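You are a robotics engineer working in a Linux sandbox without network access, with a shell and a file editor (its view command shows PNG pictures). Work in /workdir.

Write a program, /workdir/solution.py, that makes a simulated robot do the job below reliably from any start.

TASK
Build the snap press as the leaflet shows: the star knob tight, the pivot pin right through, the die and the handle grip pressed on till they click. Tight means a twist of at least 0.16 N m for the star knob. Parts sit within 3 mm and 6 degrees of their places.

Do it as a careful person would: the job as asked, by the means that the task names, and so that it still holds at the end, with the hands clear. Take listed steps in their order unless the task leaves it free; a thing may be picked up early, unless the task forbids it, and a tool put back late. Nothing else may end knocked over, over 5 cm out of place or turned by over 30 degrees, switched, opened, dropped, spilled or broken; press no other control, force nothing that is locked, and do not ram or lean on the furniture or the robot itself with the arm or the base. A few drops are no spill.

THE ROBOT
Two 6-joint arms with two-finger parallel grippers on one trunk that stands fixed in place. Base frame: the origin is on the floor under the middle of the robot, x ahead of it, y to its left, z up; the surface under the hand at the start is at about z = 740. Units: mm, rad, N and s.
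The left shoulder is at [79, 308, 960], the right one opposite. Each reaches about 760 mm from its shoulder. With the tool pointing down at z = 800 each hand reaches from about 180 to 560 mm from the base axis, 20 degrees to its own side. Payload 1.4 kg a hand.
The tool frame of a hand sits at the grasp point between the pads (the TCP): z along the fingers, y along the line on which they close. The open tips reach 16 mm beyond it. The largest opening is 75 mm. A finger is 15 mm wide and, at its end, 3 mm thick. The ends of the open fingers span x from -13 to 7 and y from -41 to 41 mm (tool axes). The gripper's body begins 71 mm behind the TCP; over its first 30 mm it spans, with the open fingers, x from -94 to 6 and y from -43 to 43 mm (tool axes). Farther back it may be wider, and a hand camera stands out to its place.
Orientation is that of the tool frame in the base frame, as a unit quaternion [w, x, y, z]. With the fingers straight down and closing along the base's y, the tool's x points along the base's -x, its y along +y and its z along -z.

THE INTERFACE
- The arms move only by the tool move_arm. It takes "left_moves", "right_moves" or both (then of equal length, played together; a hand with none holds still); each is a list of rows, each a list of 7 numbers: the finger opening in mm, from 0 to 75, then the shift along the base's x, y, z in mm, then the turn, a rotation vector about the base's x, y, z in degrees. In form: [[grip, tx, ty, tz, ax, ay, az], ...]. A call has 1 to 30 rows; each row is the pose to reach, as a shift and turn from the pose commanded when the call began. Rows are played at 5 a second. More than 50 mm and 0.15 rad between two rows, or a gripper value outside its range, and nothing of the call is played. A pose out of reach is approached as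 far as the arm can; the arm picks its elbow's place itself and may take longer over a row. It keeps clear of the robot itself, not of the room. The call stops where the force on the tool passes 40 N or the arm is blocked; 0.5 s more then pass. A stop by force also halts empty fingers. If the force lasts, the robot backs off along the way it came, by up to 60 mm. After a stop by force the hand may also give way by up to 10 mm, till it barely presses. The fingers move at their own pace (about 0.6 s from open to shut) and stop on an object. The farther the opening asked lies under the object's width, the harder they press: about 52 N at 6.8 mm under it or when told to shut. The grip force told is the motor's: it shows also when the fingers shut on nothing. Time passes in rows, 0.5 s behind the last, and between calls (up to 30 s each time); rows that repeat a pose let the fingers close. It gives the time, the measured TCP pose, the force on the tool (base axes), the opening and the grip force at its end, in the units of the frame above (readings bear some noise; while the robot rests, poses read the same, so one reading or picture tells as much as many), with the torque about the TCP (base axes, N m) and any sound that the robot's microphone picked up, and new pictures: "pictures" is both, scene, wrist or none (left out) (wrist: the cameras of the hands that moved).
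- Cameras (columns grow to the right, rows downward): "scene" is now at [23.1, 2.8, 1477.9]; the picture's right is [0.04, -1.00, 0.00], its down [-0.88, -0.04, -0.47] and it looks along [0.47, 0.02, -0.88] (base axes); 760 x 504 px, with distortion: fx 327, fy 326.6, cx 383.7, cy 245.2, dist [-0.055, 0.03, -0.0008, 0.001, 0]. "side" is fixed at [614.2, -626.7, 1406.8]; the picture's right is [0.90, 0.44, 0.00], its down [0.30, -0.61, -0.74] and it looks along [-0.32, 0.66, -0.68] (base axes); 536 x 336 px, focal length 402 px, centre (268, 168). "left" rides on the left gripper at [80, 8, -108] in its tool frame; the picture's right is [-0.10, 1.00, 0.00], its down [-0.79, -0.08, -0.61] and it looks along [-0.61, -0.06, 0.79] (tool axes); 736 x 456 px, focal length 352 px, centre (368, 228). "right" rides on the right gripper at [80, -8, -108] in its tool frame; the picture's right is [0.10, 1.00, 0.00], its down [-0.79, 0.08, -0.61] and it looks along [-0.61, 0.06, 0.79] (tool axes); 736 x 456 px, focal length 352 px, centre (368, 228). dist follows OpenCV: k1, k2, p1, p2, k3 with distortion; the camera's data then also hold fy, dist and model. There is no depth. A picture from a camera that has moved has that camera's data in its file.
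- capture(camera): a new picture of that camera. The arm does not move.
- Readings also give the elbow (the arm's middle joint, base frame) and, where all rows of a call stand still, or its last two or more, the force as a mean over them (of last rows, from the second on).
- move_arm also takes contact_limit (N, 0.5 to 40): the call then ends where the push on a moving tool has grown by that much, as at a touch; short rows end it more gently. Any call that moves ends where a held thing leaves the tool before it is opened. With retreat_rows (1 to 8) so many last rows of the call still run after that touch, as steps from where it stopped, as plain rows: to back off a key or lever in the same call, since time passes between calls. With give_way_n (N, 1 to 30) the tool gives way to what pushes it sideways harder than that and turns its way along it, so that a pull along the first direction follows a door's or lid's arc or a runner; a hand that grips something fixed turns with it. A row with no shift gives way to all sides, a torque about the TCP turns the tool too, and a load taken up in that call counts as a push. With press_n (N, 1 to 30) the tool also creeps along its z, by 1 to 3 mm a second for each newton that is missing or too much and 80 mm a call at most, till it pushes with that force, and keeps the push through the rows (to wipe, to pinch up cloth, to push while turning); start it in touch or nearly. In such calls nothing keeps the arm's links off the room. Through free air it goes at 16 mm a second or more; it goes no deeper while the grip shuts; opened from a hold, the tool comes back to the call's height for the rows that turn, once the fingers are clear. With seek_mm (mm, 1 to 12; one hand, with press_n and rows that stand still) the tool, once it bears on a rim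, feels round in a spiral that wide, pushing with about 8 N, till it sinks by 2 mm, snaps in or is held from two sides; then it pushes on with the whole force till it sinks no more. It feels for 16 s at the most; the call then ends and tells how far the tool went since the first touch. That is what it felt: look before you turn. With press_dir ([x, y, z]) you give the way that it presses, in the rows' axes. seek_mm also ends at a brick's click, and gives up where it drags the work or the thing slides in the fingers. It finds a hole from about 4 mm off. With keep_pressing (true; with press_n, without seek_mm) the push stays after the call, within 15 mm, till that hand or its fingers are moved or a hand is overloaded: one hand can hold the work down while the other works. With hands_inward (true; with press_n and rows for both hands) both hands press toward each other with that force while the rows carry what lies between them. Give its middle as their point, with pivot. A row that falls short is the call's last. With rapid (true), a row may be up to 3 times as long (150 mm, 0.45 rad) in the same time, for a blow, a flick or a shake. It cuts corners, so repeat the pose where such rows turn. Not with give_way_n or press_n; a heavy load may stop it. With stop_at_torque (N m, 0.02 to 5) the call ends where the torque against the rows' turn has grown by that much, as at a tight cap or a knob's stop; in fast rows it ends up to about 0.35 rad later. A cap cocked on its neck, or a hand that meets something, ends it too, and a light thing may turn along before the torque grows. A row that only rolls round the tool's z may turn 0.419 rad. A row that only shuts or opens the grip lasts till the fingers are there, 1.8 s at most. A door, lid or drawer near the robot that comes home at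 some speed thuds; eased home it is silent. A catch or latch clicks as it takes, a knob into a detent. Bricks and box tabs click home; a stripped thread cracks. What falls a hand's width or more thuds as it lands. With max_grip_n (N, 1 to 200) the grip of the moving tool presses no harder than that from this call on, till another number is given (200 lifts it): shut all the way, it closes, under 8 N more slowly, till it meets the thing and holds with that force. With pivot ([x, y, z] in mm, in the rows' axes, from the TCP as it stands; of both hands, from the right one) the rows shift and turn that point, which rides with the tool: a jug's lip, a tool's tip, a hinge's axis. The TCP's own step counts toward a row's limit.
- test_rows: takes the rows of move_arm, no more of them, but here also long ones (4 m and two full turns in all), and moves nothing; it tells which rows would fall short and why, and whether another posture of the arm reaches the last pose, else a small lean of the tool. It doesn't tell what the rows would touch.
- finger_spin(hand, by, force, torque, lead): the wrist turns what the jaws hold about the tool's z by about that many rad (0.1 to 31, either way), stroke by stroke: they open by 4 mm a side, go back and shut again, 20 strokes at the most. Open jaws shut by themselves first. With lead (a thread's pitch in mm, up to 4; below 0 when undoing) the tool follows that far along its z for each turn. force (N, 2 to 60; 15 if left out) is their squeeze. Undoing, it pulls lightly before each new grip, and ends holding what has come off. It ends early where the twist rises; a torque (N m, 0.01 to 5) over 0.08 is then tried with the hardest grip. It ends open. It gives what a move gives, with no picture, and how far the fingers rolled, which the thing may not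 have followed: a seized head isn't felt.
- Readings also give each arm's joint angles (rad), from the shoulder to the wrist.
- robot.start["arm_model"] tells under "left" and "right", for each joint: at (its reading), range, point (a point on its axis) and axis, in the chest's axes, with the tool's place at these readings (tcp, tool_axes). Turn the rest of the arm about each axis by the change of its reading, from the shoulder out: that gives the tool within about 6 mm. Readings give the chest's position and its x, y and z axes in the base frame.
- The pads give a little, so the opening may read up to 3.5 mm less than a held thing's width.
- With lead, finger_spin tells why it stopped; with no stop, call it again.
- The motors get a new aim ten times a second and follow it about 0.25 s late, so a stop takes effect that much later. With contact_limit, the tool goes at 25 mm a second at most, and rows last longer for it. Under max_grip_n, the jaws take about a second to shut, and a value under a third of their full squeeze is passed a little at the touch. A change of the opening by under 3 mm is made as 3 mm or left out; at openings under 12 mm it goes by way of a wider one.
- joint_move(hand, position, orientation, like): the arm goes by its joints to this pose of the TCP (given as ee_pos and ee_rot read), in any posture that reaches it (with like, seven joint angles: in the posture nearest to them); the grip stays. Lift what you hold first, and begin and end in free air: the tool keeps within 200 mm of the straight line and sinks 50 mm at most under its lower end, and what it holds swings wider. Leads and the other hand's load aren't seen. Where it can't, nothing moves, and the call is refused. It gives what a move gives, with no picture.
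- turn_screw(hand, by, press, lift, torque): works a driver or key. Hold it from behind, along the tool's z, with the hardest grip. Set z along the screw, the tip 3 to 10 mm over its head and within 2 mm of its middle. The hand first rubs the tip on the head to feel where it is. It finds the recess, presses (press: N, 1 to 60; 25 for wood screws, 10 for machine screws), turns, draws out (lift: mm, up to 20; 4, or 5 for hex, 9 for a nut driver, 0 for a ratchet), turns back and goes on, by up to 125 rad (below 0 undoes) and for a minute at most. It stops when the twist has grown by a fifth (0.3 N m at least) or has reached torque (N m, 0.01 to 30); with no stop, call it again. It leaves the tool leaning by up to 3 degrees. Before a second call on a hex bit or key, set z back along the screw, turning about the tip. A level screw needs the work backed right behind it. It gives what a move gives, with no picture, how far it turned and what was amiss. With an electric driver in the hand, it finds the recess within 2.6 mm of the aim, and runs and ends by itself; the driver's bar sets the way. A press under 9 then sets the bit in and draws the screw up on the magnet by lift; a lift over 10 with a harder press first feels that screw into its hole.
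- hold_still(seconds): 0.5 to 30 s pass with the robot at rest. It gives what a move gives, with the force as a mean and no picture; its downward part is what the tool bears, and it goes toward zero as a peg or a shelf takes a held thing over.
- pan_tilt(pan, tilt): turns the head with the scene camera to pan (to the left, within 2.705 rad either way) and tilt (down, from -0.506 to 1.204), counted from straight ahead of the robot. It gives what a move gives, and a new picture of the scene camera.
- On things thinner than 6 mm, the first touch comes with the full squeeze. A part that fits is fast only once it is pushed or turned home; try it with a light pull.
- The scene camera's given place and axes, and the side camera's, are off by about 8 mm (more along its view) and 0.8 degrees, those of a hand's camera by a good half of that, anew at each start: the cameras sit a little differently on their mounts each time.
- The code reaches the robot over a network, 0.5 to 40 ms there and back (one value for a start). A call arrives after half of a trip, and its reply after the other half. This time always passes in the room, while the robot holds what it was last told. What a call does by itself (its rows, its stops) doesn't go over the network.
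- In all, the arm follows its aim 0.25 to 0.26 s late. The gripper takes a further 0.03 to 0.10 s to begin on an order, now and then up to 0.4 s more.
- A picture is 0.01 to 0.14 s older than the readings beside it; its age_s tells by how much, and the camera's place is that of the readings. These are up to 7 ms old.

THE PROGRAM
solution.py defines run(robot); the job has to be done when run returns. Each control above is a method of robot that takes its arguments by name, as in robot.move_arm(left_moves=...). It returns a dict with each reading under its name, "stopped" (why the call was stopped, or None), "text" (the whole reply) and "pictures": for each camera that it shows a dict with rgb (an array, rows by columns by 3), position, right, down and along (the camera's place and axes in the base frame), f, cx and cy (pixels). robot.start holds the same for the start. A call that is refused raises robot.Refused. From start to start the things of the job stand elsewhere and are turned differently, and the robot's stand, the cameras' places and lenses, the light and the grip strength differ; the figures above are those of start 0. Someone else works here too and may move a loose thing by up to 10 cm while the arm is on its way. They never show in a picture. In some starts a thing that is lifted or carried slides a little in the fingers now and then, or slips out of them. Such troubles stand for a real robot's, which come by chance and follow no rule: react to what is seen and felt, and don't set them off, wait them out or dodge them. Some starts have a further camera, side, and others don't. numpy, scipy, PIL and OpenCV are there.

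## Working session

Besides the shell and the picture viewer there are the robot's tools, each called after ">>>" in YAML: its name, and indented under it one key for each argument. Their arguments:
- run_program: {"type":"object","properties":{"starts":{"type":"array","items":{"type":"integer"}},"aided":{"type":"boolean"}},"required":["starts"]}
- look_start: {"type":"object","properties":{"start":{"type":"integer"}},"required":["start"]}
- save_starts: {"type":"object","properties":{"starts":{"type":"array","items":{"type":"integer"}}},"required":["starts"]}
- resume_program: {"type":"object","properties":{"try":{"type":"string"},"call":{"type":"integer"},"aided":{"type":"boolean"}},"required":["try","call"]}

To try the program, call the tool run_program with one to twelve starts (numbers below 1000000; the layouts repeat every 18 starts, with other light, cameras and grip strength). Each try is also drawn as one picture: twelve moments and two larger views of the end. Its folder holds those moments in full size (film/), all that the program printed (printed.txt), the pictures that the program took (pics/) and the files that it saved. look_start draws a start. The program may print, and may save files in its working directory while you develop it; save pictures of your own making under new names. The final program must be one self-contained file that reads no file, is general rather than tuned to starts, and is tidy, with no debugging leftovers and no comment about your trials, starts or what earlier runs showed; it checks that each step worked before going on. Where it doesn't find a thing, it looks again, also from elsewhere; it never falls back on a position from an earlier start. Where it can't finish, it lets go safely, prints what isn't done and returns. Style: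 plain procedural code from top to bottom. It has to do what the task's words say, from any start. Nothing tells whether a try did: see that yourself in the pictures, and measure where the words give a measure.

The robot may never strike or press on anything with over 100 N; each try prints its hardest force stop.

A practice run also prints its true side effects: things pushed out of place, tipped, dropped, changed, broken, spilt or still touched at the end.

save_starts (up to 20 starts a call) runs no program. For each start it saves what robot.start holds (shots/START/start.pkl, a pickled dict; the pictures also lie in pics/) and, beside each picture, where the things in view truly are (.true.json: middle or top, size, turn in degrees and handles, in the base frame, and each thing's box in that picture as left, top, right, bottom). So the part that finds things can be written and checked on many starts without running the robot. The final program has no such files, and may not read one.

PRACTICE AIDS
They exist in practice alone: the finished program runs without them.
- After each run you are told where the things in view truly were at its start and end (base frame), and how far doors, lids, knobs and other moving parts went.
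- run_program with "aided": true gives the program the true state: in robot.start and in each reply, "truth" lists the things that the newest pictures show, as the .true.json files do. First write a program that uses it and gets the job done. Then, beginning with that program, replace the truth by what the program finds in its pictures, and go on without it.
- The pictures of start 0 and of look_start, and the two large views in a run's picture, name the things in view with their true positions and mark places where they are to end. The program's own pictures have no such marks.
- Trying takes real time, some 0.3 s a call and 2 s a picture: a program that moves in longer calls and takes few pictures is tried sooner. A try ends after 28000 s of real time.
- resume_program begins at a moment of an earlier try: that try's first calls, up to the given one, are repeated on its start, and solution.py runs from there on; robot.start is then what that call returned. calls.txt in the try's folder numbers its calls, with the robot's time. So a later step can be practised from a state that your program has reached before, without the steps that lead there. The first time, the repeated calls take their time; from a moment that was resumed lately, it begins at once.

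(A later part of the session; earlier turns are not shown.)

```bash
cd /workdir && cat src/g_calib.py src/h_find.py
```

```text
# ------------------------------------------------------------------ calibrating the arms on the press

POSTURE_SLACK = spread(.4, .1)
RIGID = spread(.05, .02)


def nominal_mount(hand):
    s = SIDE[hand]
    along, right = unit([-.61, -.06 * s, .79]), np.array([-.0985 * s, .995, 0])
    right = unit(right - along * (along @ right))
    return pose(np.array([right, np.cross(along, right), along]).T, (80, 8 * s, -108))


def new_view(rgb, f, centre, **more):
    return dict(rgb=rgb, f=float(f), centre=np.array(centre, float) - .5, **more)


def arms_as_balls(*hands):
    return [balls_at(arm, arm['q'], arm['opening']) for arm in map(state['arms'].get, hands)]


def take_view(arm):
    """A picture of a hand's camera, with all that is needed to tell where it was taken."""
    picture, other = state['robot'].capture(camera=arm['hand'])['pictures'][arm['hand']], partner_of(arm)
    return new_view(picture['rgb'], picture['f'], (picture['cx'], picture['cy']), hand=arm['hand'],
                    read=arm['read'], way=arm['way'], load=arm['load'], width=min(arm['width'], 75),
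                    arms=arms_as_balls(other['hand']), partner=(round(other['width']), other['T']))


def camera_of(view):
    """A view's camera pose by its arm's calibration, and how that pose depends on the calibration."""
    arm = state['arms'][view['hand']]
    terms = error_terms(view['read'], view['way'], view['load'])
    frames = chain(view['read'] + np.sum(arm['model'][OFFSET.start:].reshape(4, 6) * terms, 0))
    eye = step(arm['model'][TOOL]) @ arm['mount']
    to_tool = adjoint(inv(eye)) @ adjoint(pose(frames[6, :3, :3].T))
    by_joint = to_tool @ screws(frames)
    J = np.hstack([adjoint(inv(frames[6] @ eye)), adjoint(inv(arm['mount']))] + [by_joint * row for row in terms])
    return foot(arm) @ frames[6] @ eye, J


def camera_doubt(view):
    J = camera_of(view)[1]
    return J @ state['arms'][view['hand']]['doubt'] @ J.T + POSTURE_SLACK


def fingers_in(view, camera):
    """The hand's own fingers as a thing that stands in its picture."""
    return fingers(round(view['width'])), camera @ inv(state['arms'][view['hand']]['mount'])


def world_shot(view, *without, slack=POSTURE_SLACK * 2, camera=None):
    """A view made ready for fitting a thing in the work frame."""
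    others = [(MODELS[name], T) for name, T in state['things'].items() if name not in without]
    if 'hand' not in view:
        return shot(view, view['camera'], spread(2, .25), others)
    camera = camera_of(view)[0] if camera is None else camera
    width, T = view['partner']
    return shot(view, camera, slack, others + [fingers_in(view, camera), (fingers(width), T)])


def find_mount(arm, views):
    """Finds where the camera sits on the hand from the fingers in its pictures."""
    nominal = nominal_mount(arm['hand'])
    carry = adjoint(nominal)
    doubt = carry @ spread(5, .4) @ carry.T
    shots = [shot(view, nominal, RIGID) for view in views]
    tries = [fit(fingers(75), shift(0, y, z), doubt, shots[:2], WIDE, np.eye(4)) for y in (-5, 0, 5) for z in (-5, 0, 5)]
    found = fit(fingers(75), max(tries, key=lambda t: t['score'])['T'], doubt, shots, NEAR, np.eye(4))
    note('mount', arm['hand'], found['score'], gap(nominal, inv(found['T']) @ nominal))  #DBG
    arm['mount'] = inv(found['T']) @ nominal


def sight_press(view):
    """Measures a view's camera pose on the press, and notes it for the calibration if it is sound."""
    picture, doubt = world_shot(view, 'press', slack=RIGID), camera_doubt(view)
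    camera = inv(picture['look'])
    unsure = math.sqrt(np.trace(doubt[3:5, 3:5]) + np.trace(doubt[:2, :2]) / 250 ** 2)
    starts = [np.eye(4)]
    if unsure > .025:
        turns = grid(*[np.arange(-3, 4) * .055] * 2)
        starts = [camera @ step([0, 0, 0, a, b, 0]) @ picture['look']
                  for a, b in zip(*turns) if math.hypot(a, b) < 2.5 * unsure]
    doubt = adjoint(camera) @ doubt @ adjoint(camera).T * 2
    rounds = WIDE if unsure > .008 else NEAR
    tries = [fit(MODELS['press'], T, doubt, [picture], rounds[:2], np.eye(4)) for T in starts]
    found = fit(MODELS['press'], max(tries, key=merit)['T'], doubt, [picture], FINE, np.eye(4))
    note('sight', view['hand'], round(unsure / DEG, 2), round(found['score'], 2), found['count'])  #DBG
    if found['score'] < .4 or found['count'] < (150 if unsure > .025 else 40):
        return False
    seen = found['each'][0]
    carry = adjoint(inv(seen['T']))
    H, g = carry.T @ seen['H'] @ carry, -carry.T @ seen['g']
    share = np.linalg.inv(np.eye(6) + H @ POSTURE_SLACK)
    view['sighting'] = inv(picture['look'] @ found['T']), share @ H, share @ g
    return True


def merit(found):
    return found['score'] * found['count'] ** .25


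def calibrate(arm):
    """Fits an arm's errors to all its sightings of the press; those that disagree count less."""
    for turn in range(4):
        H = np.diag(DOUBT ** -2.)
        g = H @ (USUAL - arm['model'])
        for view in arm['sightings']:
            (camera, J), (seen, A, b) = camera_of(view), view['sighting']
            b = b - A @ gap(seen, camera)
            view['misfit'] = b @ np.linalg.solve(A + np.linalg.inv(spread(50, 10)), b)
            weight = 1 / (1 + view['misfit'] / 25) if turn else 1
            H, g = H + weight * J.T @ A @ J, g + weight * J.T @ b
        arm['doubt'] = np.linalg.inv(H)
        arm['model'] = arm['model'] + arm['doubt'] @ g
    place_arm(arm)


def learn_from(view):
    """Improves the arm's calibration with a new view, if the press shows in it."""
    if sight_press(view):
        arm = state['arms'][view['hand']]
        arm['sightings'].append({key: view[key] for key in ('hand', 'read', 'way', 'load', 'sighting')})
        calibrate(arm)
    return view


# ------------------------------------------------------------------ finding things

CELLS = np.array(grid(np.arange(-270, 300, 30), np.arange(-480, 481, 30), [0., 70.])).T


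def smoothed(view, sigma=.8):
    return cv2.GaussianBlur(view['rgb'].astype(np.float32), (0, 0), sigma)


def edge_maps(view):
    """For eight directions: how clear an edge across that direction lies at or beside each pixel."""
    if 'edges' not in view:
        image = smoothed(view, .7)
        slopes = [cv2.Sobel(image, -1, *d, scale=.22) for d in ((1, 0), (0, 1))]
        x, y = [s * math.sqrt(3) + s.mean(2, keepdims=True) * (1 - math.sqrt(3)) for s in slopes]
        level = (12 + .12 * cv2.dilate(image.mean(2), np.ones((5, 5), np.uint8))) ** 2
        straight, slanted = np.mean(x * x - y * y, 2) / level, np.mean(2 * x * y, 2) / level
        strength, maps = np.hypot(straight, slanted), []
        for a in np.arange(8) * np.pi / 4:
            lined_up = ramp((straight * math.cos(a) + slanted * math.sin(a)) / (strength + 1e-6), .3, .85)
            maps.append(cv2.dilate(lined_up * strength / (strength + .25), np.ones((3, 3), np.uint8)))
        view['edges'] = (np.array(maps) * 255).astype(np.uint8)
    return view['edges']


def paint_map(view, paint):
    if paint not in view:
        image = smoothed(view)
        score = paint_score(image, paint)
        if paint in ('black', 'hole'):
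            score = score * ramp(image.mean(2) / np.median(image.mean(2)), 1, .55)
        view[paint] = (score * 255).astype(np.uint8)
    return view[paint]


def match(model, T, shots, offsets):
    """How well a model's outline suits the pictures at pose T shifted by each of the offsets."""
    total, count = np.zeros(len(offsets)), 0
    for picture in shots:
        view, here = picture['view'], picture['look'] @ T
        points = outline(view, model, here, picture['others'], 4)
        middle, size = apply(here, model['middle']), np.array(view['rgb'].shape[1::-1])
        moved = np.round(project(view, middle + offsets @ picture['look'][:3, :3].T) - project(view, middle)).astype(int)

        def sample(image, uv, layer=0):
            uv = np.round(uv).astype(int)
            index = (layer * size[1] + uv[:, 1]) * size[0] + uv[:, 0]
            return image.take(index + (moved[:, 1:] * size[0] + moved[:, :1]), mode='clip') * np.float32(1 / 255)
        for paint in np.unique(points['paint']):
            keep = (points['paint'] == paint) & ~points['faint']
            uv, normal, name = points['uv'][keep], points['normal'][keep], PAINTS[paint]
            layer = np.round(np.arctan2(normal[:, 1], normal[:, 0]) * 8 / np.pi).astype(int) % 8
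            gate = sample(paint_map(view, name), uv - 2.5 * normal)
            if name in ('green', 'red', 'brass', 'black', 'board', 'paper'):
                gate = gate * (1 - .8 * sample(paint_map(view, name), uv + 3 * normal))
            total += np.sum(sample(edge_maps(view), uv, layer) * gate, 1)
            count += len(uv)
    return total / (count + 6)


def square(reach, spacing):
    return np.array(grid(*[np.arange(-reach, reach + .1, spacing)] * 2, [0])).T


def peaks(score, apart, most):
    """Rows and columns of a map's highest local maxima, the highest first."""
    rows, columns = np.nonzero((score >= cv2.dilate(score, np.ones((apart, apart), np.uint8))) & (score > .02))
    return [(rows[k], columns[k]) for k in np.argsort(-score[rows, columns])[:most]]


def scene_view(pan, tilt):
    """An undistorted picture of the scene camera."""
    reply = state['robot'].pan_tilt(pan=pan, tilt=tilt)
    picture = reply['pictures']['scene']
    f, cx, cy = picture['f'], picture['cx'], picture['cy']
    lens = np.array([[f, 0, cx - .5], [0, picture.get('fy', f), cy - .5], [0, 0, 1]])
    ideal = np.array([[f, 0, cx - .5], [0, f, cy - .5], [0, 0, 1]])
    rgb = cv2.undistort(picture['rgb'], lens, np.array(picture.get('dist', np.zeros(5)), float), None, ideal)
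    axes = Rotation.from_matrix(np.array([picture['right'], picture['down'], picture['along']]).T).as_matrix()
    return new_view(rgb, f, (cx, cy), camera=state['site'] @ pose(axes, picture['position']), arms=arms_as_balls(*SIDE))


def locate_press(view):
    """The press's pose in a scene view, or None."""
    picture, model, guesses = shot(view, view['camera'], RIGID), MODELS['press'], []
    green = cv2.GaussianBlur(paint_map(view, 'green').astype(np.float32) / 255, (0, 0), 9)
    offsets = square(72, 4)
    for row, column in peaks(green, 31, 5):
        ray = view['camera'][:3, :3] @ np.r_[((column, row) - view['centre']) / view['f'], 1]
        spot = (view['camera'][:3, 3] - ray * (view['camera'][2, 3] - 15) / ray[2]) * [1, 1, 0]
        for yaw in range(0, 360, 6):
            score = match(model, pose(None, spot) @ rz(yaw), [picture], offsets)
            guesses.append((score.max(), pose(None, spot + offsets[score.argmax()]) @ rz(yaw)))
    guesses.sort(key=lambda guess: -guess[0])
    tries = [fit(model, T, spread((20, 20, 15), (1, 1, 5)), [picture], WIDE) for _, T in guesses[:12]]
    found = max(tries, key=merit, default=None)
    note('press', np.array([g[0] for g in guesses[:5]]), np.array([t['score'] for t in tries]), found['count'])  #DBG
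    return found['T'] if found and found['score'] > .4 else None


def find_press():
    """Looks for the press with the scene camera and ties the work frame to it."""
    for pan, tilt in ((.05, 1.02), (.4, .95), (-.35, .95), (0, .75), (0, 1.2)):
        view = scene_view(pan, tilt)
        T = locate_press(view)
        if T is not None:
            level = pose(None, T[:3, 3]) @ spin(2, math.atan2(T[1, 0], T[0, 0]))
            state['site'] = inv(level) @ state['site']
            for arm in state['arms'].values():
                place_arm(arm)
            view.update(camera=inv(T) @ view['camera'], arms=arms_as_balls(*SIDE))
            state['things']['press'] = np.eye(4)
            state['fixtures']['board'] = block(*BOARD, TABLE_Z, 0), np.eye(4)
            return view
    raise Setback('the press was not found')


def facing(azimuth, lean, bank=0):
    """Tool orientations: fingers down, leaning forward and to the side, turned to an azimuth."""
    return rz(azimuth) @ ry(-np.asarray(lean)) @ rx(bank) @ DOWN


def bearing(arm, point):
    towards = np.asarray(point) - foot(arm)[:3, 3]
    return np.degrees(np.arctan2(towards[..., 1], towards[..., 0]))


def viewing_poses(arm, points, orientations, distances, aside=0.):
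    """Tool poses that show each point at its distance in the clear upper part of the picture."""
    T = orientations.copy()
    sight = unit(np.c_[np.broadcast_to(aside, len(T)), np.full(len(T), -.3), np.ones(len(T))])
    seen = apply(arm['mount'], sight * np.reshape(distances, (-1, 1)))
    T[:, :3, 3] = points - (T[:, :3, :3] @ seen[..., None])[..., 0]
    return T


def clear_of_fingers(arm, X):
    """Whether points in the camera's frame show in the picture and not behind the open fingers."""
    uv = X[..., :2] / np.maximum(X[..., 2:], 1e-3)
    between = (np.abs(uv[..., 0]) < .17) & (uv[..., 1] < .3)
    return (X[..., 2] > 60) & (np.abs(uv[..., 0]) < .98) & (uv[..., 1] > -.6) & ((uv[..., 1] < -.12) | between)


def plan_survey(arm, need, count):
    """Chooses views that together show the cells of the table, and the press for calibrating."""
    n = 1500
    points = CELLS[rng.choice(len(CELLS), n, p=need / need.sum())]
    points[:n // 4] = rng.normal(0, 40, (n // 4, 3))
    turned = facing(bearing(arm, points) + rng.uniform(-70, 70, n), rng.uniform(-20, 40, n), rng.uniform(-20, 20, n))
    T = viewing_poses(arm, points, turned, rng.uniform(280, 460, n))
    q, room = joints_for(arm, T)
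    q, T = q[room > .12], T[room > .12]
    free = clearance(arm, q, surroundings()) > 35
    q, looks = q[free], inv(T[free] @ arm['mount'])

    def worth(points):
        X = placed(looks, points)
        return clear_of_fingers(arm, X) * ramp(norm(X), 620, 330)
    shows, press = worth(CELLS), worth(MODELS['press']['skin']).mean(1)
    chosen, novel = [int(np.argmax(press + .1 * shows.mean(1)))], np.ones(len(q))
    while len(chosen) < count:
        need *= 1 - .6 * shows[chosen[-1]]
        novel *= ramp(norm(q - q[chosen[-1]]), 0, 1.1)
        gain = shows @ need
        chosen.append(int(np.argmax((gain / gain.max() + .5 * press) * novel ** .5)))
    route = chosen[:1]
    while len(route) < count:
        route.append(min(set(chosen) - set(route), key=lambda k: travel(q[k], q[route[-1]])))
    return T[free][route]


def sweep(arm, need, count):
    """Takes a hand's camera over the table, and gives its views."""
    views = []
    set_opening(arm, 75)
    for T in plan_survey(arm, need * ramp(CELLS[:, 1] * SIDE[arm['hand']], -200, 0), count):
        try:
            move_to(arm, joints_for(arm, T)[0], margin=30)
            views.append(learn_from(take_view(arm)))
        except Setback as setback:
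            print(setback)
    park(arm)
    return views


def survey():
    """Takes both hand cameras over the table. Calibrates the arms and gives the views."""
    need, views = 1 / (1 + off_board(CELLS) / 100), []
    for hand, arm in state['arms'].items():
        mine = sweep(arm, need, 13)
        find_mount(arm, mine)
        calibrate(arm)
        for _ in range(2):
            arm['sightings'] = [view for view in mine if sight_press(view)]
            calibrate(arm)
        note('misfit', np.array([v['misfit'] for v in arm['sightings']]))  #DBG
        if len(arm['sightings']) < 4:
            raise Setback('the %s arm could not be calibrated' % hand)
        views += mine
    return views


def set_up(robot):
    state.update(robot=robot, arms={}, things={}, fixtures={}, last_seen={}, clicked=False, site=shift(0, 0, TABLE_Z - 740))
    state['fixtures']['table'] = block(-2000, 2000, -2000, 2000, -60, TABLE_Z), np.eye(4)
    for hand, side in SIDE.items():
        state['arms'][hand] = dict(hand=hand, foot=shift(60, 300 * side, 960), model=USUAL.copy(), doubt=np.diag(DOUBT ** 2),
                                   mount=nominal_mount(hand), sightings=[], way=np.zeros(6), held=None, load=NO_LOAD, opening=75.)
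    take_readings(robot.start)
    for arm in state['arms'].values():
        arm['aim'] = arm['read']
```

```bash
cd /workdir && cat src/i_parts.py src/j_grasp.py
```

```text
# ------------------------------------------------------------------ finding the parts

def cover(view, items, grow=0):
    """The pixels that models cover; their poses are given in the camera's frame."""
    mask = np.zeros(view['rgb'].shape[:2], np.uint8)
    for model, T in items:
        for solid_ in model['solids']:
            X = apply(T, solid_['V'])
            front, back = X[X[:, 2] > 20], X[X[:, 2] <= 20]
            if len(front):
                t = (20 - back[:, None, 2:]) / (front[:, 2:] - back[:, None, 2:])
                X = np.vstack([front, (back[:, None] * (1 - t) + front * t).reshape(-1, 3)])
                cv2.fillConvexPoly(mask, cv2.convexHull((project(view, X) * 4).astype(np.int32)), 1, shift=2)
    return cv2.dilate(mask, np.ones((2 * grow + 1,) * 2, np.uint8)) > 0


def other_arm_in(picture):
    """The pixels that the other arm covers."""
    view = picture['view']
    mask = np.zeros(view['rgb'].shape[:2], np.uint8)
    for centres, radii in view['arms']:
        X = apply(picture['look'], centres[0])
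        for point, radius in zip(X[X[:, 2] > 50], radii[X[:, 2] > 50]):
            size = (radius + 4) * view['f'] * norm(point) / point[2] ** 2
            cv2.circle(mask, project(view, point).astype(int).tolist(), int(size), 1, -1)
    return mask > 0


def contrast_map(picture):
    """How each pixel differs from the board or table round it: at all, and in brightness."""
    view, look = picture['view'], picture['look']
    if 'contrast' not in view:
        image = smoothed(view) + 8
        known = cover(view, picture['others'], 2)
        top, rim = [cover(view, [(block(*BOARD, z, 0), look)]) for z in (-.1, TABLE_Z)]
        grey, colour = np.full(known.shape, 9, np.float32), np.full(known.shape, 9, np.float32)
        for ground in (top, ~rim):
            # Black and white squares in place of what is not ground leave the median as it is.
            checks = (np.indices(known[1::3, 1::3].shape).sum(0) % 2 * 255).astype(np.uint8)
            small = np.where((ground & ~known)[1::3, 1::3, None], np.minimum(image[1::3, 1::3], 255), checks[..., None])
            usual = cv2.resize(cv2.medianBlur(small.astype(np.uint8), 33), known.shape[::-1]).astype(np.float32)
            change = np.log(np.minimum(image, 255) / np.maximum(usual, 8))
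            level = change.mean(2)
            tint = np.sqrt(np.mean((change - level[..., None]) ** 2, 2))
            near = cv2.dilate(ground.astype(np.uint8), np.ones((5, 5), np.uint8)).astype(bool) | (rim & ~top)
            better = near & (np.hypot(level, 5 * tint) < np.hypot(grey, 5 * colour))
            grey[better], colour[better] = level[better], tint[better]
        view['contrast'] = np.array([ramp(np.hypot(grey, 5 * colour), .15, .45), ramp(grey, .1, -.4)], np.float16)
    return view['contrast']


def cue_map(picture, paint):
    """How much each pixel looks like a part of this paint."""
    view = picture['view']
    if ('cue', paint) not in view:
        cue = paint_score(smoothed(view), paint)
        if paint not in ('green', 'red'):
            contrast, dark = contrast_map(picture)
            cue = cue * contrast * (.4 + .6 * dark if paint == 'black' else 1)
        view['cue', paint] = (cv2.morphologyEx(cue, cv2.MORPH_CLOSE, np.ones((5, 5), np.uint8)) * 255).astype(np.uint8)
    return view['cue', paint]


def cue_at(pictures, paint, points):
    """How much the pictures agree that there is something of this paint at each point."""
    total, weight = np.zeros(len(points)), np.full(len(points), .4)
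    for picture in pictures:
        view = picture['view']
        if 'hidden' not in picture:
            picture['hidden'] = cover(view, picture['others'], 1) | other_arm_in(picture)
        X = apply(picture['look'], points)
        shown = np.nonzero(in_picture(view, X))[0]
        column, row = project(view, X[shown]).round().astype(int).T
        worth = ~picture['hidden'][row, column] * np.minimum(400 / X[shown, 2], 1) ** 2
        total[shown] += worth * cue_map(picture, paint)[row, column] / 255
        weight[shown] += worth
    return total / weight


def ground_under(points):
    on_board = np.all((points[..., :2] > BOARD[::2]) & (points[..., :2] < BOARD[1::2]), -1)
    return np.where(on_board, 0., TABLE_Z)


def off_board(points):
    return norm(points[..., :2] - np.clip(points[..., :2], BOARD[::2], BOARD[1::2]))


def likely_spots(name, pictures, most):
    """Places on the table where the pictures show something with a part's paint."""
    x, y = np.arange(-280, 340, 4.), np.arange(-540, 541, 4.)
    cells, spots = np.array(grid(x, y, [0.])).T, []
    for height in (13, 84) if name == 'ram' else (13,):
        cells[:, 2] = ground_under(cells) + height
        cue = cue_at(pictures, PARTS[name]['paint'], cells) * (distance_to(surroundings(name), cells) > 4)
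        cue = cv2.GaussianBlur(cue.reshape(len(x), len(y)) ** 2, (0, 0), 1.5)
        spots += [cells[row * len(y) + column] * [1, 1, 0] for row, column in peaks(cue, 11, most)]
    return spots


@functools.lru_cache(None)
def probes(name):
    """Points inside a part, and points just outside it."""
    V = MODELS[name]['V']
    points = np.random.default_rng(0).uniform(V.min(0) - 10, V.max(0) + 10, (6000, 3))
    away = distance_to([(MODELS[name], np.eye(4))], points)
    return points[away < -1][:60], points[(away > 5) & (away < 9)][:60]


def likely_poses(name, pictures, spot):
    """For each way in which a part can rest, the poses near a spot that best fill what shows there."""
    model, (inside, outside) = MODELS[name], probes(name)
    radius = norm(model['V'] - model['middle']).max()
    reach, size = int(radius * .6 / 4) + 2, int(radius * 1.6 / 4) + 7
    across, heights = np.arange(-size, size + 1) * 4., np.arange(-16, 2 * radius + 12, 4.)
    voxels = np.array(grid(spot[0] + across, spot[1] + across, heights)).T
    volume = (cue_at(pictures, PARTS[name]['paint'], voxels) ** 2).astype(np.float32)
    strides = np.array([len(across) * len(heights), len(heights), 1])
    offsets = square(reach, 1).astype(int)
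    leans = np.array([np.eye(4), rx(22), rx(-22), ry(22), ry(-22)])
    guesses = []
    for rest in PARTS[name]['rests']:
        yaws = [0] if PARTS[name]['round'] and abs(rest[2, 2]) > .99 else np.arange(0, 360, 10)
        T = (leans[:, None] @ rz(yaws) @ rest @ pose(None, -model['middle'])).reshape(-1, 4, 4)
        T[:, 2, 3] -= (model['V'] @ T[:, 2, :3].T + T[:, 2, 3]).min(0) - TABLE_Z / 2
        score = np.repeat([1, .93, .93, .93, .93], len(yaws))[:, None]
        filled = []
        for points in (inside, outside):
            cell = (placed(T, points) - [across[0], across[0], -16]) / 4
            filled.append(sum(volume[index[:, None] + offsets @ strides] for index in (cell.round().astype(int) @ strides).T))
        score = score * (filled[0] - .6 * filled[1]) / len(inside)
        for rows in (len(yaws), len(T), len(T)):
            k, j = np.unravel_index(score[:rows].argmax(), score.shape)
            guesses.append((score[k, j], pose(None, spot + 4 * offsets[j]) @ T[k]))
            score[np.einsum('nij,ij->n', T[:, :3, :3], T[k, :3, :3]) > 2.9] = -1
    return guesses


def best_pictures(pictures, point, most):
    """The pictures that show a point best, from differing sides."""
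    worth, sides = [], []
    for picture in pictures:
        X = apply(picture['look'], point + np.vstack([np.eye(3), -np.eye(3)]) * 12)
        X = X[in_picture(picture['view'], X)]
        eye = inv(picture['look'])[:3, 3]
        clear = np.ones(len(X), bool)
        for model, T in picture['others']:
            for solid_ in model['solids']:
                clear &= ray_entry(solid_, inv(T)[:3, 3], X @ T[:3, :3]) > .93
        worth.append(clear.sum() / norm(eye - point))
        sides.append(unit(eye - point))
    worth, chosen = np.array(worth), []
    while len(chosen) < most and worth.max(initial=0) > 0:
        k = worth.argmax()
        chosen.append(pictures[k])
        worth *= .5 + .5 * ramp(angle_between(sides, sides[k]), 0, 40)
        worth[k] = 0
    return chosen


def upright_doubt(name, T, mm, degrees):
    """A covariance for a part's pose, from deviations of its middle along the work frame's axes."""
    carry = adjoint(inv(T) @ pose(None, middle_of(name, T)))
    return carry @ spread(mm, degrees) @ carry.T


def middle_of(name, T):
    return apply(T, MODELS[name]['middle'])


def heights_over_ground(name, T):
    """How far a part is above the board and above the table."""
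    points = apply(T, np.vstack([MODELS[name]['V'], MODELS[name]['skin']]))
    ground = ground_under(points)
    return [(points[:, 2] - level)[ground == level].min(initial=np.inf) for level in (0, TABLE_Z)]


def rests_near(name, T):
    """Poses near T in which a part lies flat or leans on the board's edge, each with its doubt in degrees."""
    ups, middle = np.array([rest[2, :3] for rest in PARTS[name]['rests']]), middle_of(name, T)
    if PARTS[name]['round']:
        ups[:, :2] = unit(T[2, :2]) * norm(ups[:, :2])[:, None]
    up = ups[angle_between(T[2, :3], ups).argmin()]
    flat = about(middle, swing(T[:3, :3] @ up, UP)) @ T
    poses = [(flat, apply(flat, MODELS[name]['V'])[:, 2].min() - ground_under(apply(flat, LOADS[name][:3])), .4)]
    edge = np.abs(middle[[0, 0, 1, 1]] - BOARD).argmin()
    for angle in np.arange(1, 40):
        leaning = about(middle, [ry(-angle), ry(angle), rx(angle), rx(-angle)][edge]) @ flat
        on_board, on_table = heights_over_ground(name, leaning)
        if on_table <= on_board:
            if on_board - on_table < 2:
                poses.append((leaning, on_table, 2.))
            break
    return [(shift(0, 0, -height) @ P, degrees) for P, height, degrees in poses if abs(height) < 6]


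def fit_resting(name, T, pictures, rounds=NEAR):
    """Fits a part that lies about, making use of the ways in which it can rest."""
    def judged(found, likely):
        T = found['T']
        sunk = -distance_to(surroundings(name), apply(T, probes(name)[0])).min()
        likely *= ramp(min(heights_over_ground(name, T)), 25, 9) * ramp(sunk, 6, 2) * ramp(found['count'], 0, 80)
        likely *= .7 + .3 * ramp(off_board(middle_of(name, T)), 230, 130)
        return dict(found, worth=found['score'] * likely)
    free = fit(MODELS[name], T, upright_doubt(name, T, (8, 8, 4), (8, 8, 10)), pictures, rounds)
    fits = [judged(free, .6 if name == 'spring' else .85)]
    for T, degrees in rests_near(name, free['T']) + rests_near(name, T) * (name == 'spring'):
        doubt = upright_doubt(name, T, (5, 5, .4 + degrees / 4), (degrees, degrees, 10))
        fits.append(judged(fit(MODELS[name], T, doubt, pictures, NEAR[1:]), 1))
    return max(fits, key=lambda found: found['worth'])


def search(name, views):
    """Finds a part in some views; gives the best fit, with its worth, or None."""
    model, pictures = MODELS[name], [world_shot(view, name) for view in views]
    if 'cradle' in PARTS[name]:
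        T = PARTS[name]['cradle']
        found = fit(model, T, upright_doubt(name, T, (2, 2, .7), 1.5), best_pictures(pictures, middle_of(name, T), 8))
        note('  cradle', name, found['score'])  #DBG
        if found['score'] > .45:
            return dict(found, worth=found['score'] + .15)
    guesses, offsets = [], np.array(grid(*[np.arange(-14, 15, 2)] * 2, [-4.5, 0, 4.5])).T
    twin = about((0, 55, 0), rz(180)) if name == 'head' else about(model['middle'], rx(180))
    for spot in likely_spots(name, pictures, 8):
        poses = likely_poses(name, pictures, spot)
        best = max(poses, key=lambda guess: guess[0])
        chosen = best_pictures(pictures, middle_of(name, best[1]), 6)
        for filled, T in poses:
            for turned in [T, T @ twin] * bool(filled > .5 * best[0] > 0):
                score = match(model, turned, chosen, offsets)
                guesses.append((score.max() * filled ** .5, pose(None, offsets[score.argmax()]) @ turned, chosen))
    guesses.sort(key=lambda guess: -guess[0])
    fits, tried = [], []
    for score, T, chosen in guesses:
        crowd = [P for P in tried if norm(middle_of(name, P) - middle_of(name, T)) < 30]
        known = any(angle_between(P[:3, 2], T[:3, 2]) < 5 and angle_between(P[:3, 0], T[:3, 0]) < 5 for P in crowd)
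        if len(tried) < 12 and len(crowd) < 6 and not known and score > .55 * guesses[0][0]:
            tried.append(T)
            fits.append(fit_resting(name, T, chosen, WIDE[1:]))
    for f in fits: note('  try', name, middle_of(name, f['T']), f['score'], f['worth'], f['count'], angle_between(UP, f['T'][:3, 2]))  #DBG
    if not fits:
        return None
    T = max(fits, key=lambda found: found['worth'] * found['count'] ** .2)['T']
    return fit_resting(name, T, best_pictures(pictures, middle_of(name, T), 10))


def lose(name):
    state['last_seen'][name] = middle_of(name, state['things'].pop(name))


def look_round(need, count):
    """Views of the table's cells from the hands that are near them, kept high over whatever lies there."""
    state['fixtures']['unseen'] = block(-300, 2000, -2000, 2000, 0, 100), np.eye(4)
    try:
        for arm in state['arms'].values():
            park(arm)
        aside = np.average(CELLS[:, 1], weights=need)
        return [view for hand, arm in state['arms'].items() if aside * SIDE[hand] > -120 for view in sweep(arm, need, count)]
    finally:
        del state['fixtures']['unseen']


def find_again(name):
    """Looks for a part round the place where it was last seen, and then all over the table."""
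    away, views = norm((CELLS - state['last_seen'].get(name, 0))[:, :2]), []
    for reach, count, enough in ((110, 5, .5), (220, 7, .42), (600, 10, .3)):
        views += look_round(1 / (1 + (away / reach) ** 4), count)
        found = search(name, views)
        note('again', name, keep('again', views), found and found['worth'], found and middle_of(name, found['T']))  #DBG
        if found and found['worth'] > enough:
            state['things'][name] = found['T']
            return
    raise Setback('the %s was not found' % name)


def find_leaflet(views):
    """Finds the leaflet that stands behind the board, so that the arms keep off it."""
    model, offsets = MODELS['leaflet'], square(60, 5)
    pictures, guesses = [world_shot(view, 'leaflet') for view in views], []
    for x, y, yaw in zip(*grid([170, 290], np.arange(-240, 241, 120), np.arange(-40, 41, 4))):
        T = shift(x, y, TABLE_Z) @ rz(yaw) @ ry(30)
        score = match(model, T, pictures[:1], offsets)
        guesses.append((score.max(), pose(None, offsets[score.argmax()]) @ T))
    guesses.sort(key=lambda guess: -guess[0])
    tries = [fit(model, T, upright_doubt('leaflet', T, (15, 15, 1), (.2, .2, 4)), pictures, WIDE) for _, T in guesses[:5]]
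    found = max(tries, key=merit)
    note('leaflet', np.array([g[0] for g in guesses[:5]]), np.array([t['score'] for t in tries]), found['T'][:3, 3], bearing_of(found['T']))  #DBG
    return found['T'] if found['score'] > .2 else None
def bearing_of(T): return np.degrees(np.arctan2(T[1, 0], T[0, 0]))  #DBG


# ------------------------------------------------------------------ choosing grasps

# Faces to hold a part by: a frame whose y is the line of closing, the width there, and the x and z ranges.
HOLDS = {
    'die': [(np.eye(4), 22, (0, 0), (14, 21))],
    'head': [(shift(0, 62, 0), 28, (-12, 12), (40, 80)), (rz(90), 30, (52, 72), (40, 82)), (rz(90), 38, (25, 95), (8, 24))],
    'knob': [(np.eye(4), 31, (0, 0), (12, 19))],
    'spring': [(np.eye(4), 28, (0, 0), (8, 14))],
    'ram': [(np.eye(4), 29, (0, 0), (83, 87)), (np.eye(4), 16.2, (0, 0), (62, 76))],
    'lever': [(rz(90), 11.4, (22, 54), (-2, 8)), (rx(90), 24, (0, 0), (-54, -24))] * 2
             + [(LENGTHWISE @ rz(a), 10.9, (0, 0), (82, 98)) for a in range(0, 180, 20)],
    'pin': [(np.eye(4), 15, (0, 0), (41, 48))],
    'grip': [(np.eye(4), 23, (0, 0), (4, 85)), (np.eye(4), 23, (0, 0), (85, 93))],
}
# For each part, in the order of fitting: what takes it, its place there, how far it goes in from the first touch,
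# how far short of its place the fingers are to let go of it, how far short and aside it may then seem, and their push in N.
SEATS = {
    'die': dict(on='press', T=shift(0, 40, 18.3), entry=11, short=3, within=6.5, aside=4, push=4),
    'head': dict(on='press', T=shift(0, -60, 85), entry=28, short=0, within=3.5, aside=4, push=4),
    'knob': dict(on='press', T=shift(0, -60, 115), entry=15, short=7.5, within=10.5, aside=4, push=3),
    'spring': dict(on='head', T=shift(0, 100, 30), entry=4, short=0, within=2, aside=3, push=1.5),
    'ram': dict(on='head', T=shift(0, 100, -30), entry=64, short=2, within=8, aside=5, push=6),
    'lever': dict(on='head', T=shift(0, 62, 73), entry=26, short=.5, within=3, aside=3.5, push=1),
    'pin': dict(on='head', T=shift(21.5, 62, 73) @ ry(-90), entry=36.5, short=12, within=16, aside=4, push=3),
    'grip': dict(on='lever', T=shift(0, 75.6, 0) @ LENGTHWISE, entry=44, short=0, within=25, aside=10, push=3),
}
HOLDERS = {'die': [shift(-130, 270, 5)], 'ram': [shift(30, 200, 0)], 'pin': [PARTS['pin']['cradle']]}
PAD = np.array([(x, 0, z) for x, z in zip(*grid(np.arange(-12, 4, 1.5), np.arange(-5, 12.6, 1.5))) if x > .7 * z - 13])
WIDER = 16


@functools.lru_cache(None)
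def grasps_of(name):
    """Ways to hold a part: tool poses in its frame, their widths, and how sure a hold each gives."""
    part, found, mirror = [(MODELS[name], np.eye(4))], [], np.array([[[1, 1, 1]], [[1, -1, 1]]])
    n = (500 if PARTS[name]['round'] else 6000) // len(HOLDS[name])
    for frame, width, across, along in HOLDS[name]:
        G = ry(rng.uniform(0, 360, n)) @ rz(rng.choice([0, 180], n))
        on_pad = np.c_[rng.uniform(-3, 1, n), np.zeros(n), rng.uniform(0, 10, n)]
        G[:, :3, 3] = np.c_[rng.uniform(*across, n), np.zeros(n), rng.uniform(*along, n)]
        G[:, :3, 3] -= (G[:, :3, :3] @ on_pad[..., None])[..., 0]
        G = frame @ G
        fingers_ = ((FINGER_BALLS[:, :3] + [0, width / 2, 0]) * mirror).reshape(-1, 3)
        free = np.min([distance_to(part, placed(G @ shift(0, 0, back), fingers_), np.tile(FINGER_BALLS[:, 3], 2)).min(1)
                       for back in (2, -12, -30)], 0) > -.8
        G = G[free & (distance_to(part, placed(G, HAND_BALLS[:, :3]), HAND_BALLS[:, 3]).min(1) > 8)]
        touch = np.all([distance_to(part, placed(G, pad)) < .3 for pad in (PAD + [0, width / 2, 0]) * mirror], 0)
        share = touch / np.maximum(touch.sum(1, keepdims=True), 1)
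        centre = share @ PAD
        extent = np.sum(share * norm(PAD - centre[:, None]), 1)
        overhang = norm((placed(inv(G), np.array([LOADS[name][:3]]))[:, 0] - centre) * [1, 0, 1])
        sure = ramp(extent, 1.5, 4.5) * ramp(centre[:, 2], 12.5, 8) / (1 + overhang * LOADS[name][3] / (extent + .1) / 3)
        found.append((G[sure > .25], np.full(np.sum(sure > .25), float(width)), sure[sure > .25]))
    return [np.concatenate(column) for column in zip(*found)]


def turns_of(name):
    return rz(np.arange(0, 360, 15)) if PARTS[name]['round'] else np.eye(4)[None]


def seat_of(name):
    return state['things'][SEATS[name]['on']] @ SEATS[name]['T']


def seat_for(name, T):
    """A part's seat; for a round part, turned about its axis as the part at pose T is."""
    seat = seat_of(name)
    M = inv(seat) @ T
    return seat @ spin(2, math.atan2(M[1, 0] - M[0, 1], M[0, 0] + M[1, 1]) * PARTS[name]['round'])


def miss_of(name):
    """How a part stands off its seat."""
    return gap(seat_for(name, state['things'][name]), state['things'][name])


def way_in(name):
    """Poses that a part passes on its way into its seat."""
    return [seat_of(name) @ shift(0, 0, height) for height in (SEATS[name]['short'], SEATS[name]['entry'] + 30)]


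def way_up(T):
    return [T, shift(0, 0, 60) @ T]


def way_out(name):
    """Poses that a part passes when it is taken: straight up, or out along its seat's axis if it sits there."""
    T, miss = state['things'][name], miss_of(name)
    if norm(miss[:2]) < 7 and abs(miss[2]) < SEATS[name]['entry'] + 5 and norm(miss[3:]) < .3:
        return [T, T @ shift(0, 0, SEATS[name]['entry'] + 25 - miss[2])]
    return [T, shift(0, 0, 50) @ T]


def ease(arm, name, way, G, widths):
    """How easily each grasp lets an arm take a part along a way and let go of it at that way's first pose.

    Gives a figure from 0 to 1 for each grasp, and the tool's pose at the best turn of a round part.
    """
    T = turns_of(name)[:, None] @ G
    tools = np.array([P @ T for P in way] + [way[0] @ T @ shift(0, 0, -back) for back in (0, 15, 45)])
    opened = np.r_[np.zeros(len(way)), [WIDER] * 3][:, None]
    q, room = joints_for(arm, tools)
    room = room.min(0) * (np.ptp(q, axis=0).max(-1) < 1.8)
    lowest = placed(tools[0], HAND_BALLS[-1:, :3])[..., 0, 2] - HAND_BALLS[-1, 3]
    score = (room > .04) * (.25 + .75 * ramp(room, .04, .35)) * (lowest > TABLE_Z) * (tools[0, ..., 2, 2] < .2)
    world, (turns, grasps) = surroundings(name), np.nonzero(score)
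    for first in range(0, len(turns), 300):
        i, j = turns[first:first + 300], grasps[first:first + 300]
        gaps = clearance(arm, q[:, i, j].reshape(-1, 6), world, widths[j] + opened, alone=True).reshape(len(tools), -1).min(0)
        score[i, j] *= ramp(gaps, 0, 2) * (.5 + .5 * ramp(gaps, 2, 4))
    return score.max(0), tools[0, score.argmax(0), np.arange(len(G))]


def spare_places(name, count, away_from=None):
    """Random poses in which a part can be put down on a free part of the board."""
    rests = [rest for rest in PARTS[name]['rests'] if name not in HOLDERS or rest[2, 2] < .1]
    T = rz(rng.uniform(0, 360, 40 * count)) @ np.array(rests)[rng.integers(0, len(rests), 40 * count)]
    T = T @ pose(None, -MODELS[name]['middle'])
    T[:, :2, 3] += rng.uniform((-175, -300), (60, 300), (len(T), 2))
    T[:, 2, 3] -= placed(T, MODELS[name]['V'])[..., 2].min(1)
    skin = placed(T, MODELS[name]['skin'])
    others = [(MODELS[other], P) for other, P in state['things'].items() if other != name]
    free = (distance_to(others, skin).min(1) > 25) & (off_board(skin * 1.08).max(1) == 0)
    places = list(T[free]) if away_from is None else list(T[free & (norm(skin - away_from).min(1) > 150)])
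    return places[:count] + HOLDERS.get(name, [])


def plan_carry(name, away_from=None):
    """The next carry that brings a part nearer its seat, or away from a point: the arm, the grasp, the tool's pose
    at the part, and where to put it down for another grasp (None where it goes straight to its seat)."""
    G, widths, sure = grasps_of(name)
    arms = list(state['arms'].values())

    def options(way, among=np.ones((2, len(G)), bool)):
        score, tools = np.zeros(among.shape), np.zeros(among.shape + (4, 4))
        for k, arm in enumerate(arms):
            if among[k].any():
                score[k, among[k]], tools[k, among[k]] = ease(arm, name, way, G[among[k]], widths[among[k]])
        return score, tools
    (start, tools), goal = options(way_out(name)), options(way_in(name))[0]
    routes = [(start * goal * sure * (away_from is None), None)]
    if routes[0][0].max() < .12:
        wanted = np.zeros(start.shape, bool)
        for score in (start, goal):
            wanted.flat[np.argsort(-score * sure * rng.uniform(.5, 1, score.shape), None)[:len(G) // 4]] = True
        places = spare_places(name, 25 if PARTS[name]['round'] else 120, away_from)
        there = np.array([options(way_up(T), wanted & (start + goal > 0))[0] for T in places])
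        onward = (there * goal * sure).max((1, 2))
        if not (there * start).max((1, 2)) @ onward:
            there = np.array([options(way_up(T))[0] for T in places])
            onward = np.array([np.max(np.minimum((mine * there * sure).max((1, 2)), onward)) for mine in there]) / 10
        routes += [(np.minimum(start * mine * sure, further) / 3 + .01 * start * mine * sure * further, T)
                   for mine, further, T in zip(there, onward, places)]
    score, place = max(routes, key=lambda route: route[0].max())
    k, j = np.unravel_index(score.argmax(), score.shape)
    note('plan', name, arms[k]['hand'], 'direct' if place is None else place[:3, 3], 'score', score[k, j], 'start', start[k, j], 'goal', goal[k, j], 'sure', sure[j], 'w', widths[j], 'lean', angle_between(-UP, tools[k, j, :3, 2]), 'best', start.max(1), goal.max(1))  #DBG
    if not score[k, j]:
        raise Setback('no way to hold the ' + name)
    return arms[k], G[j], widths[j], tools[k, j], place
```

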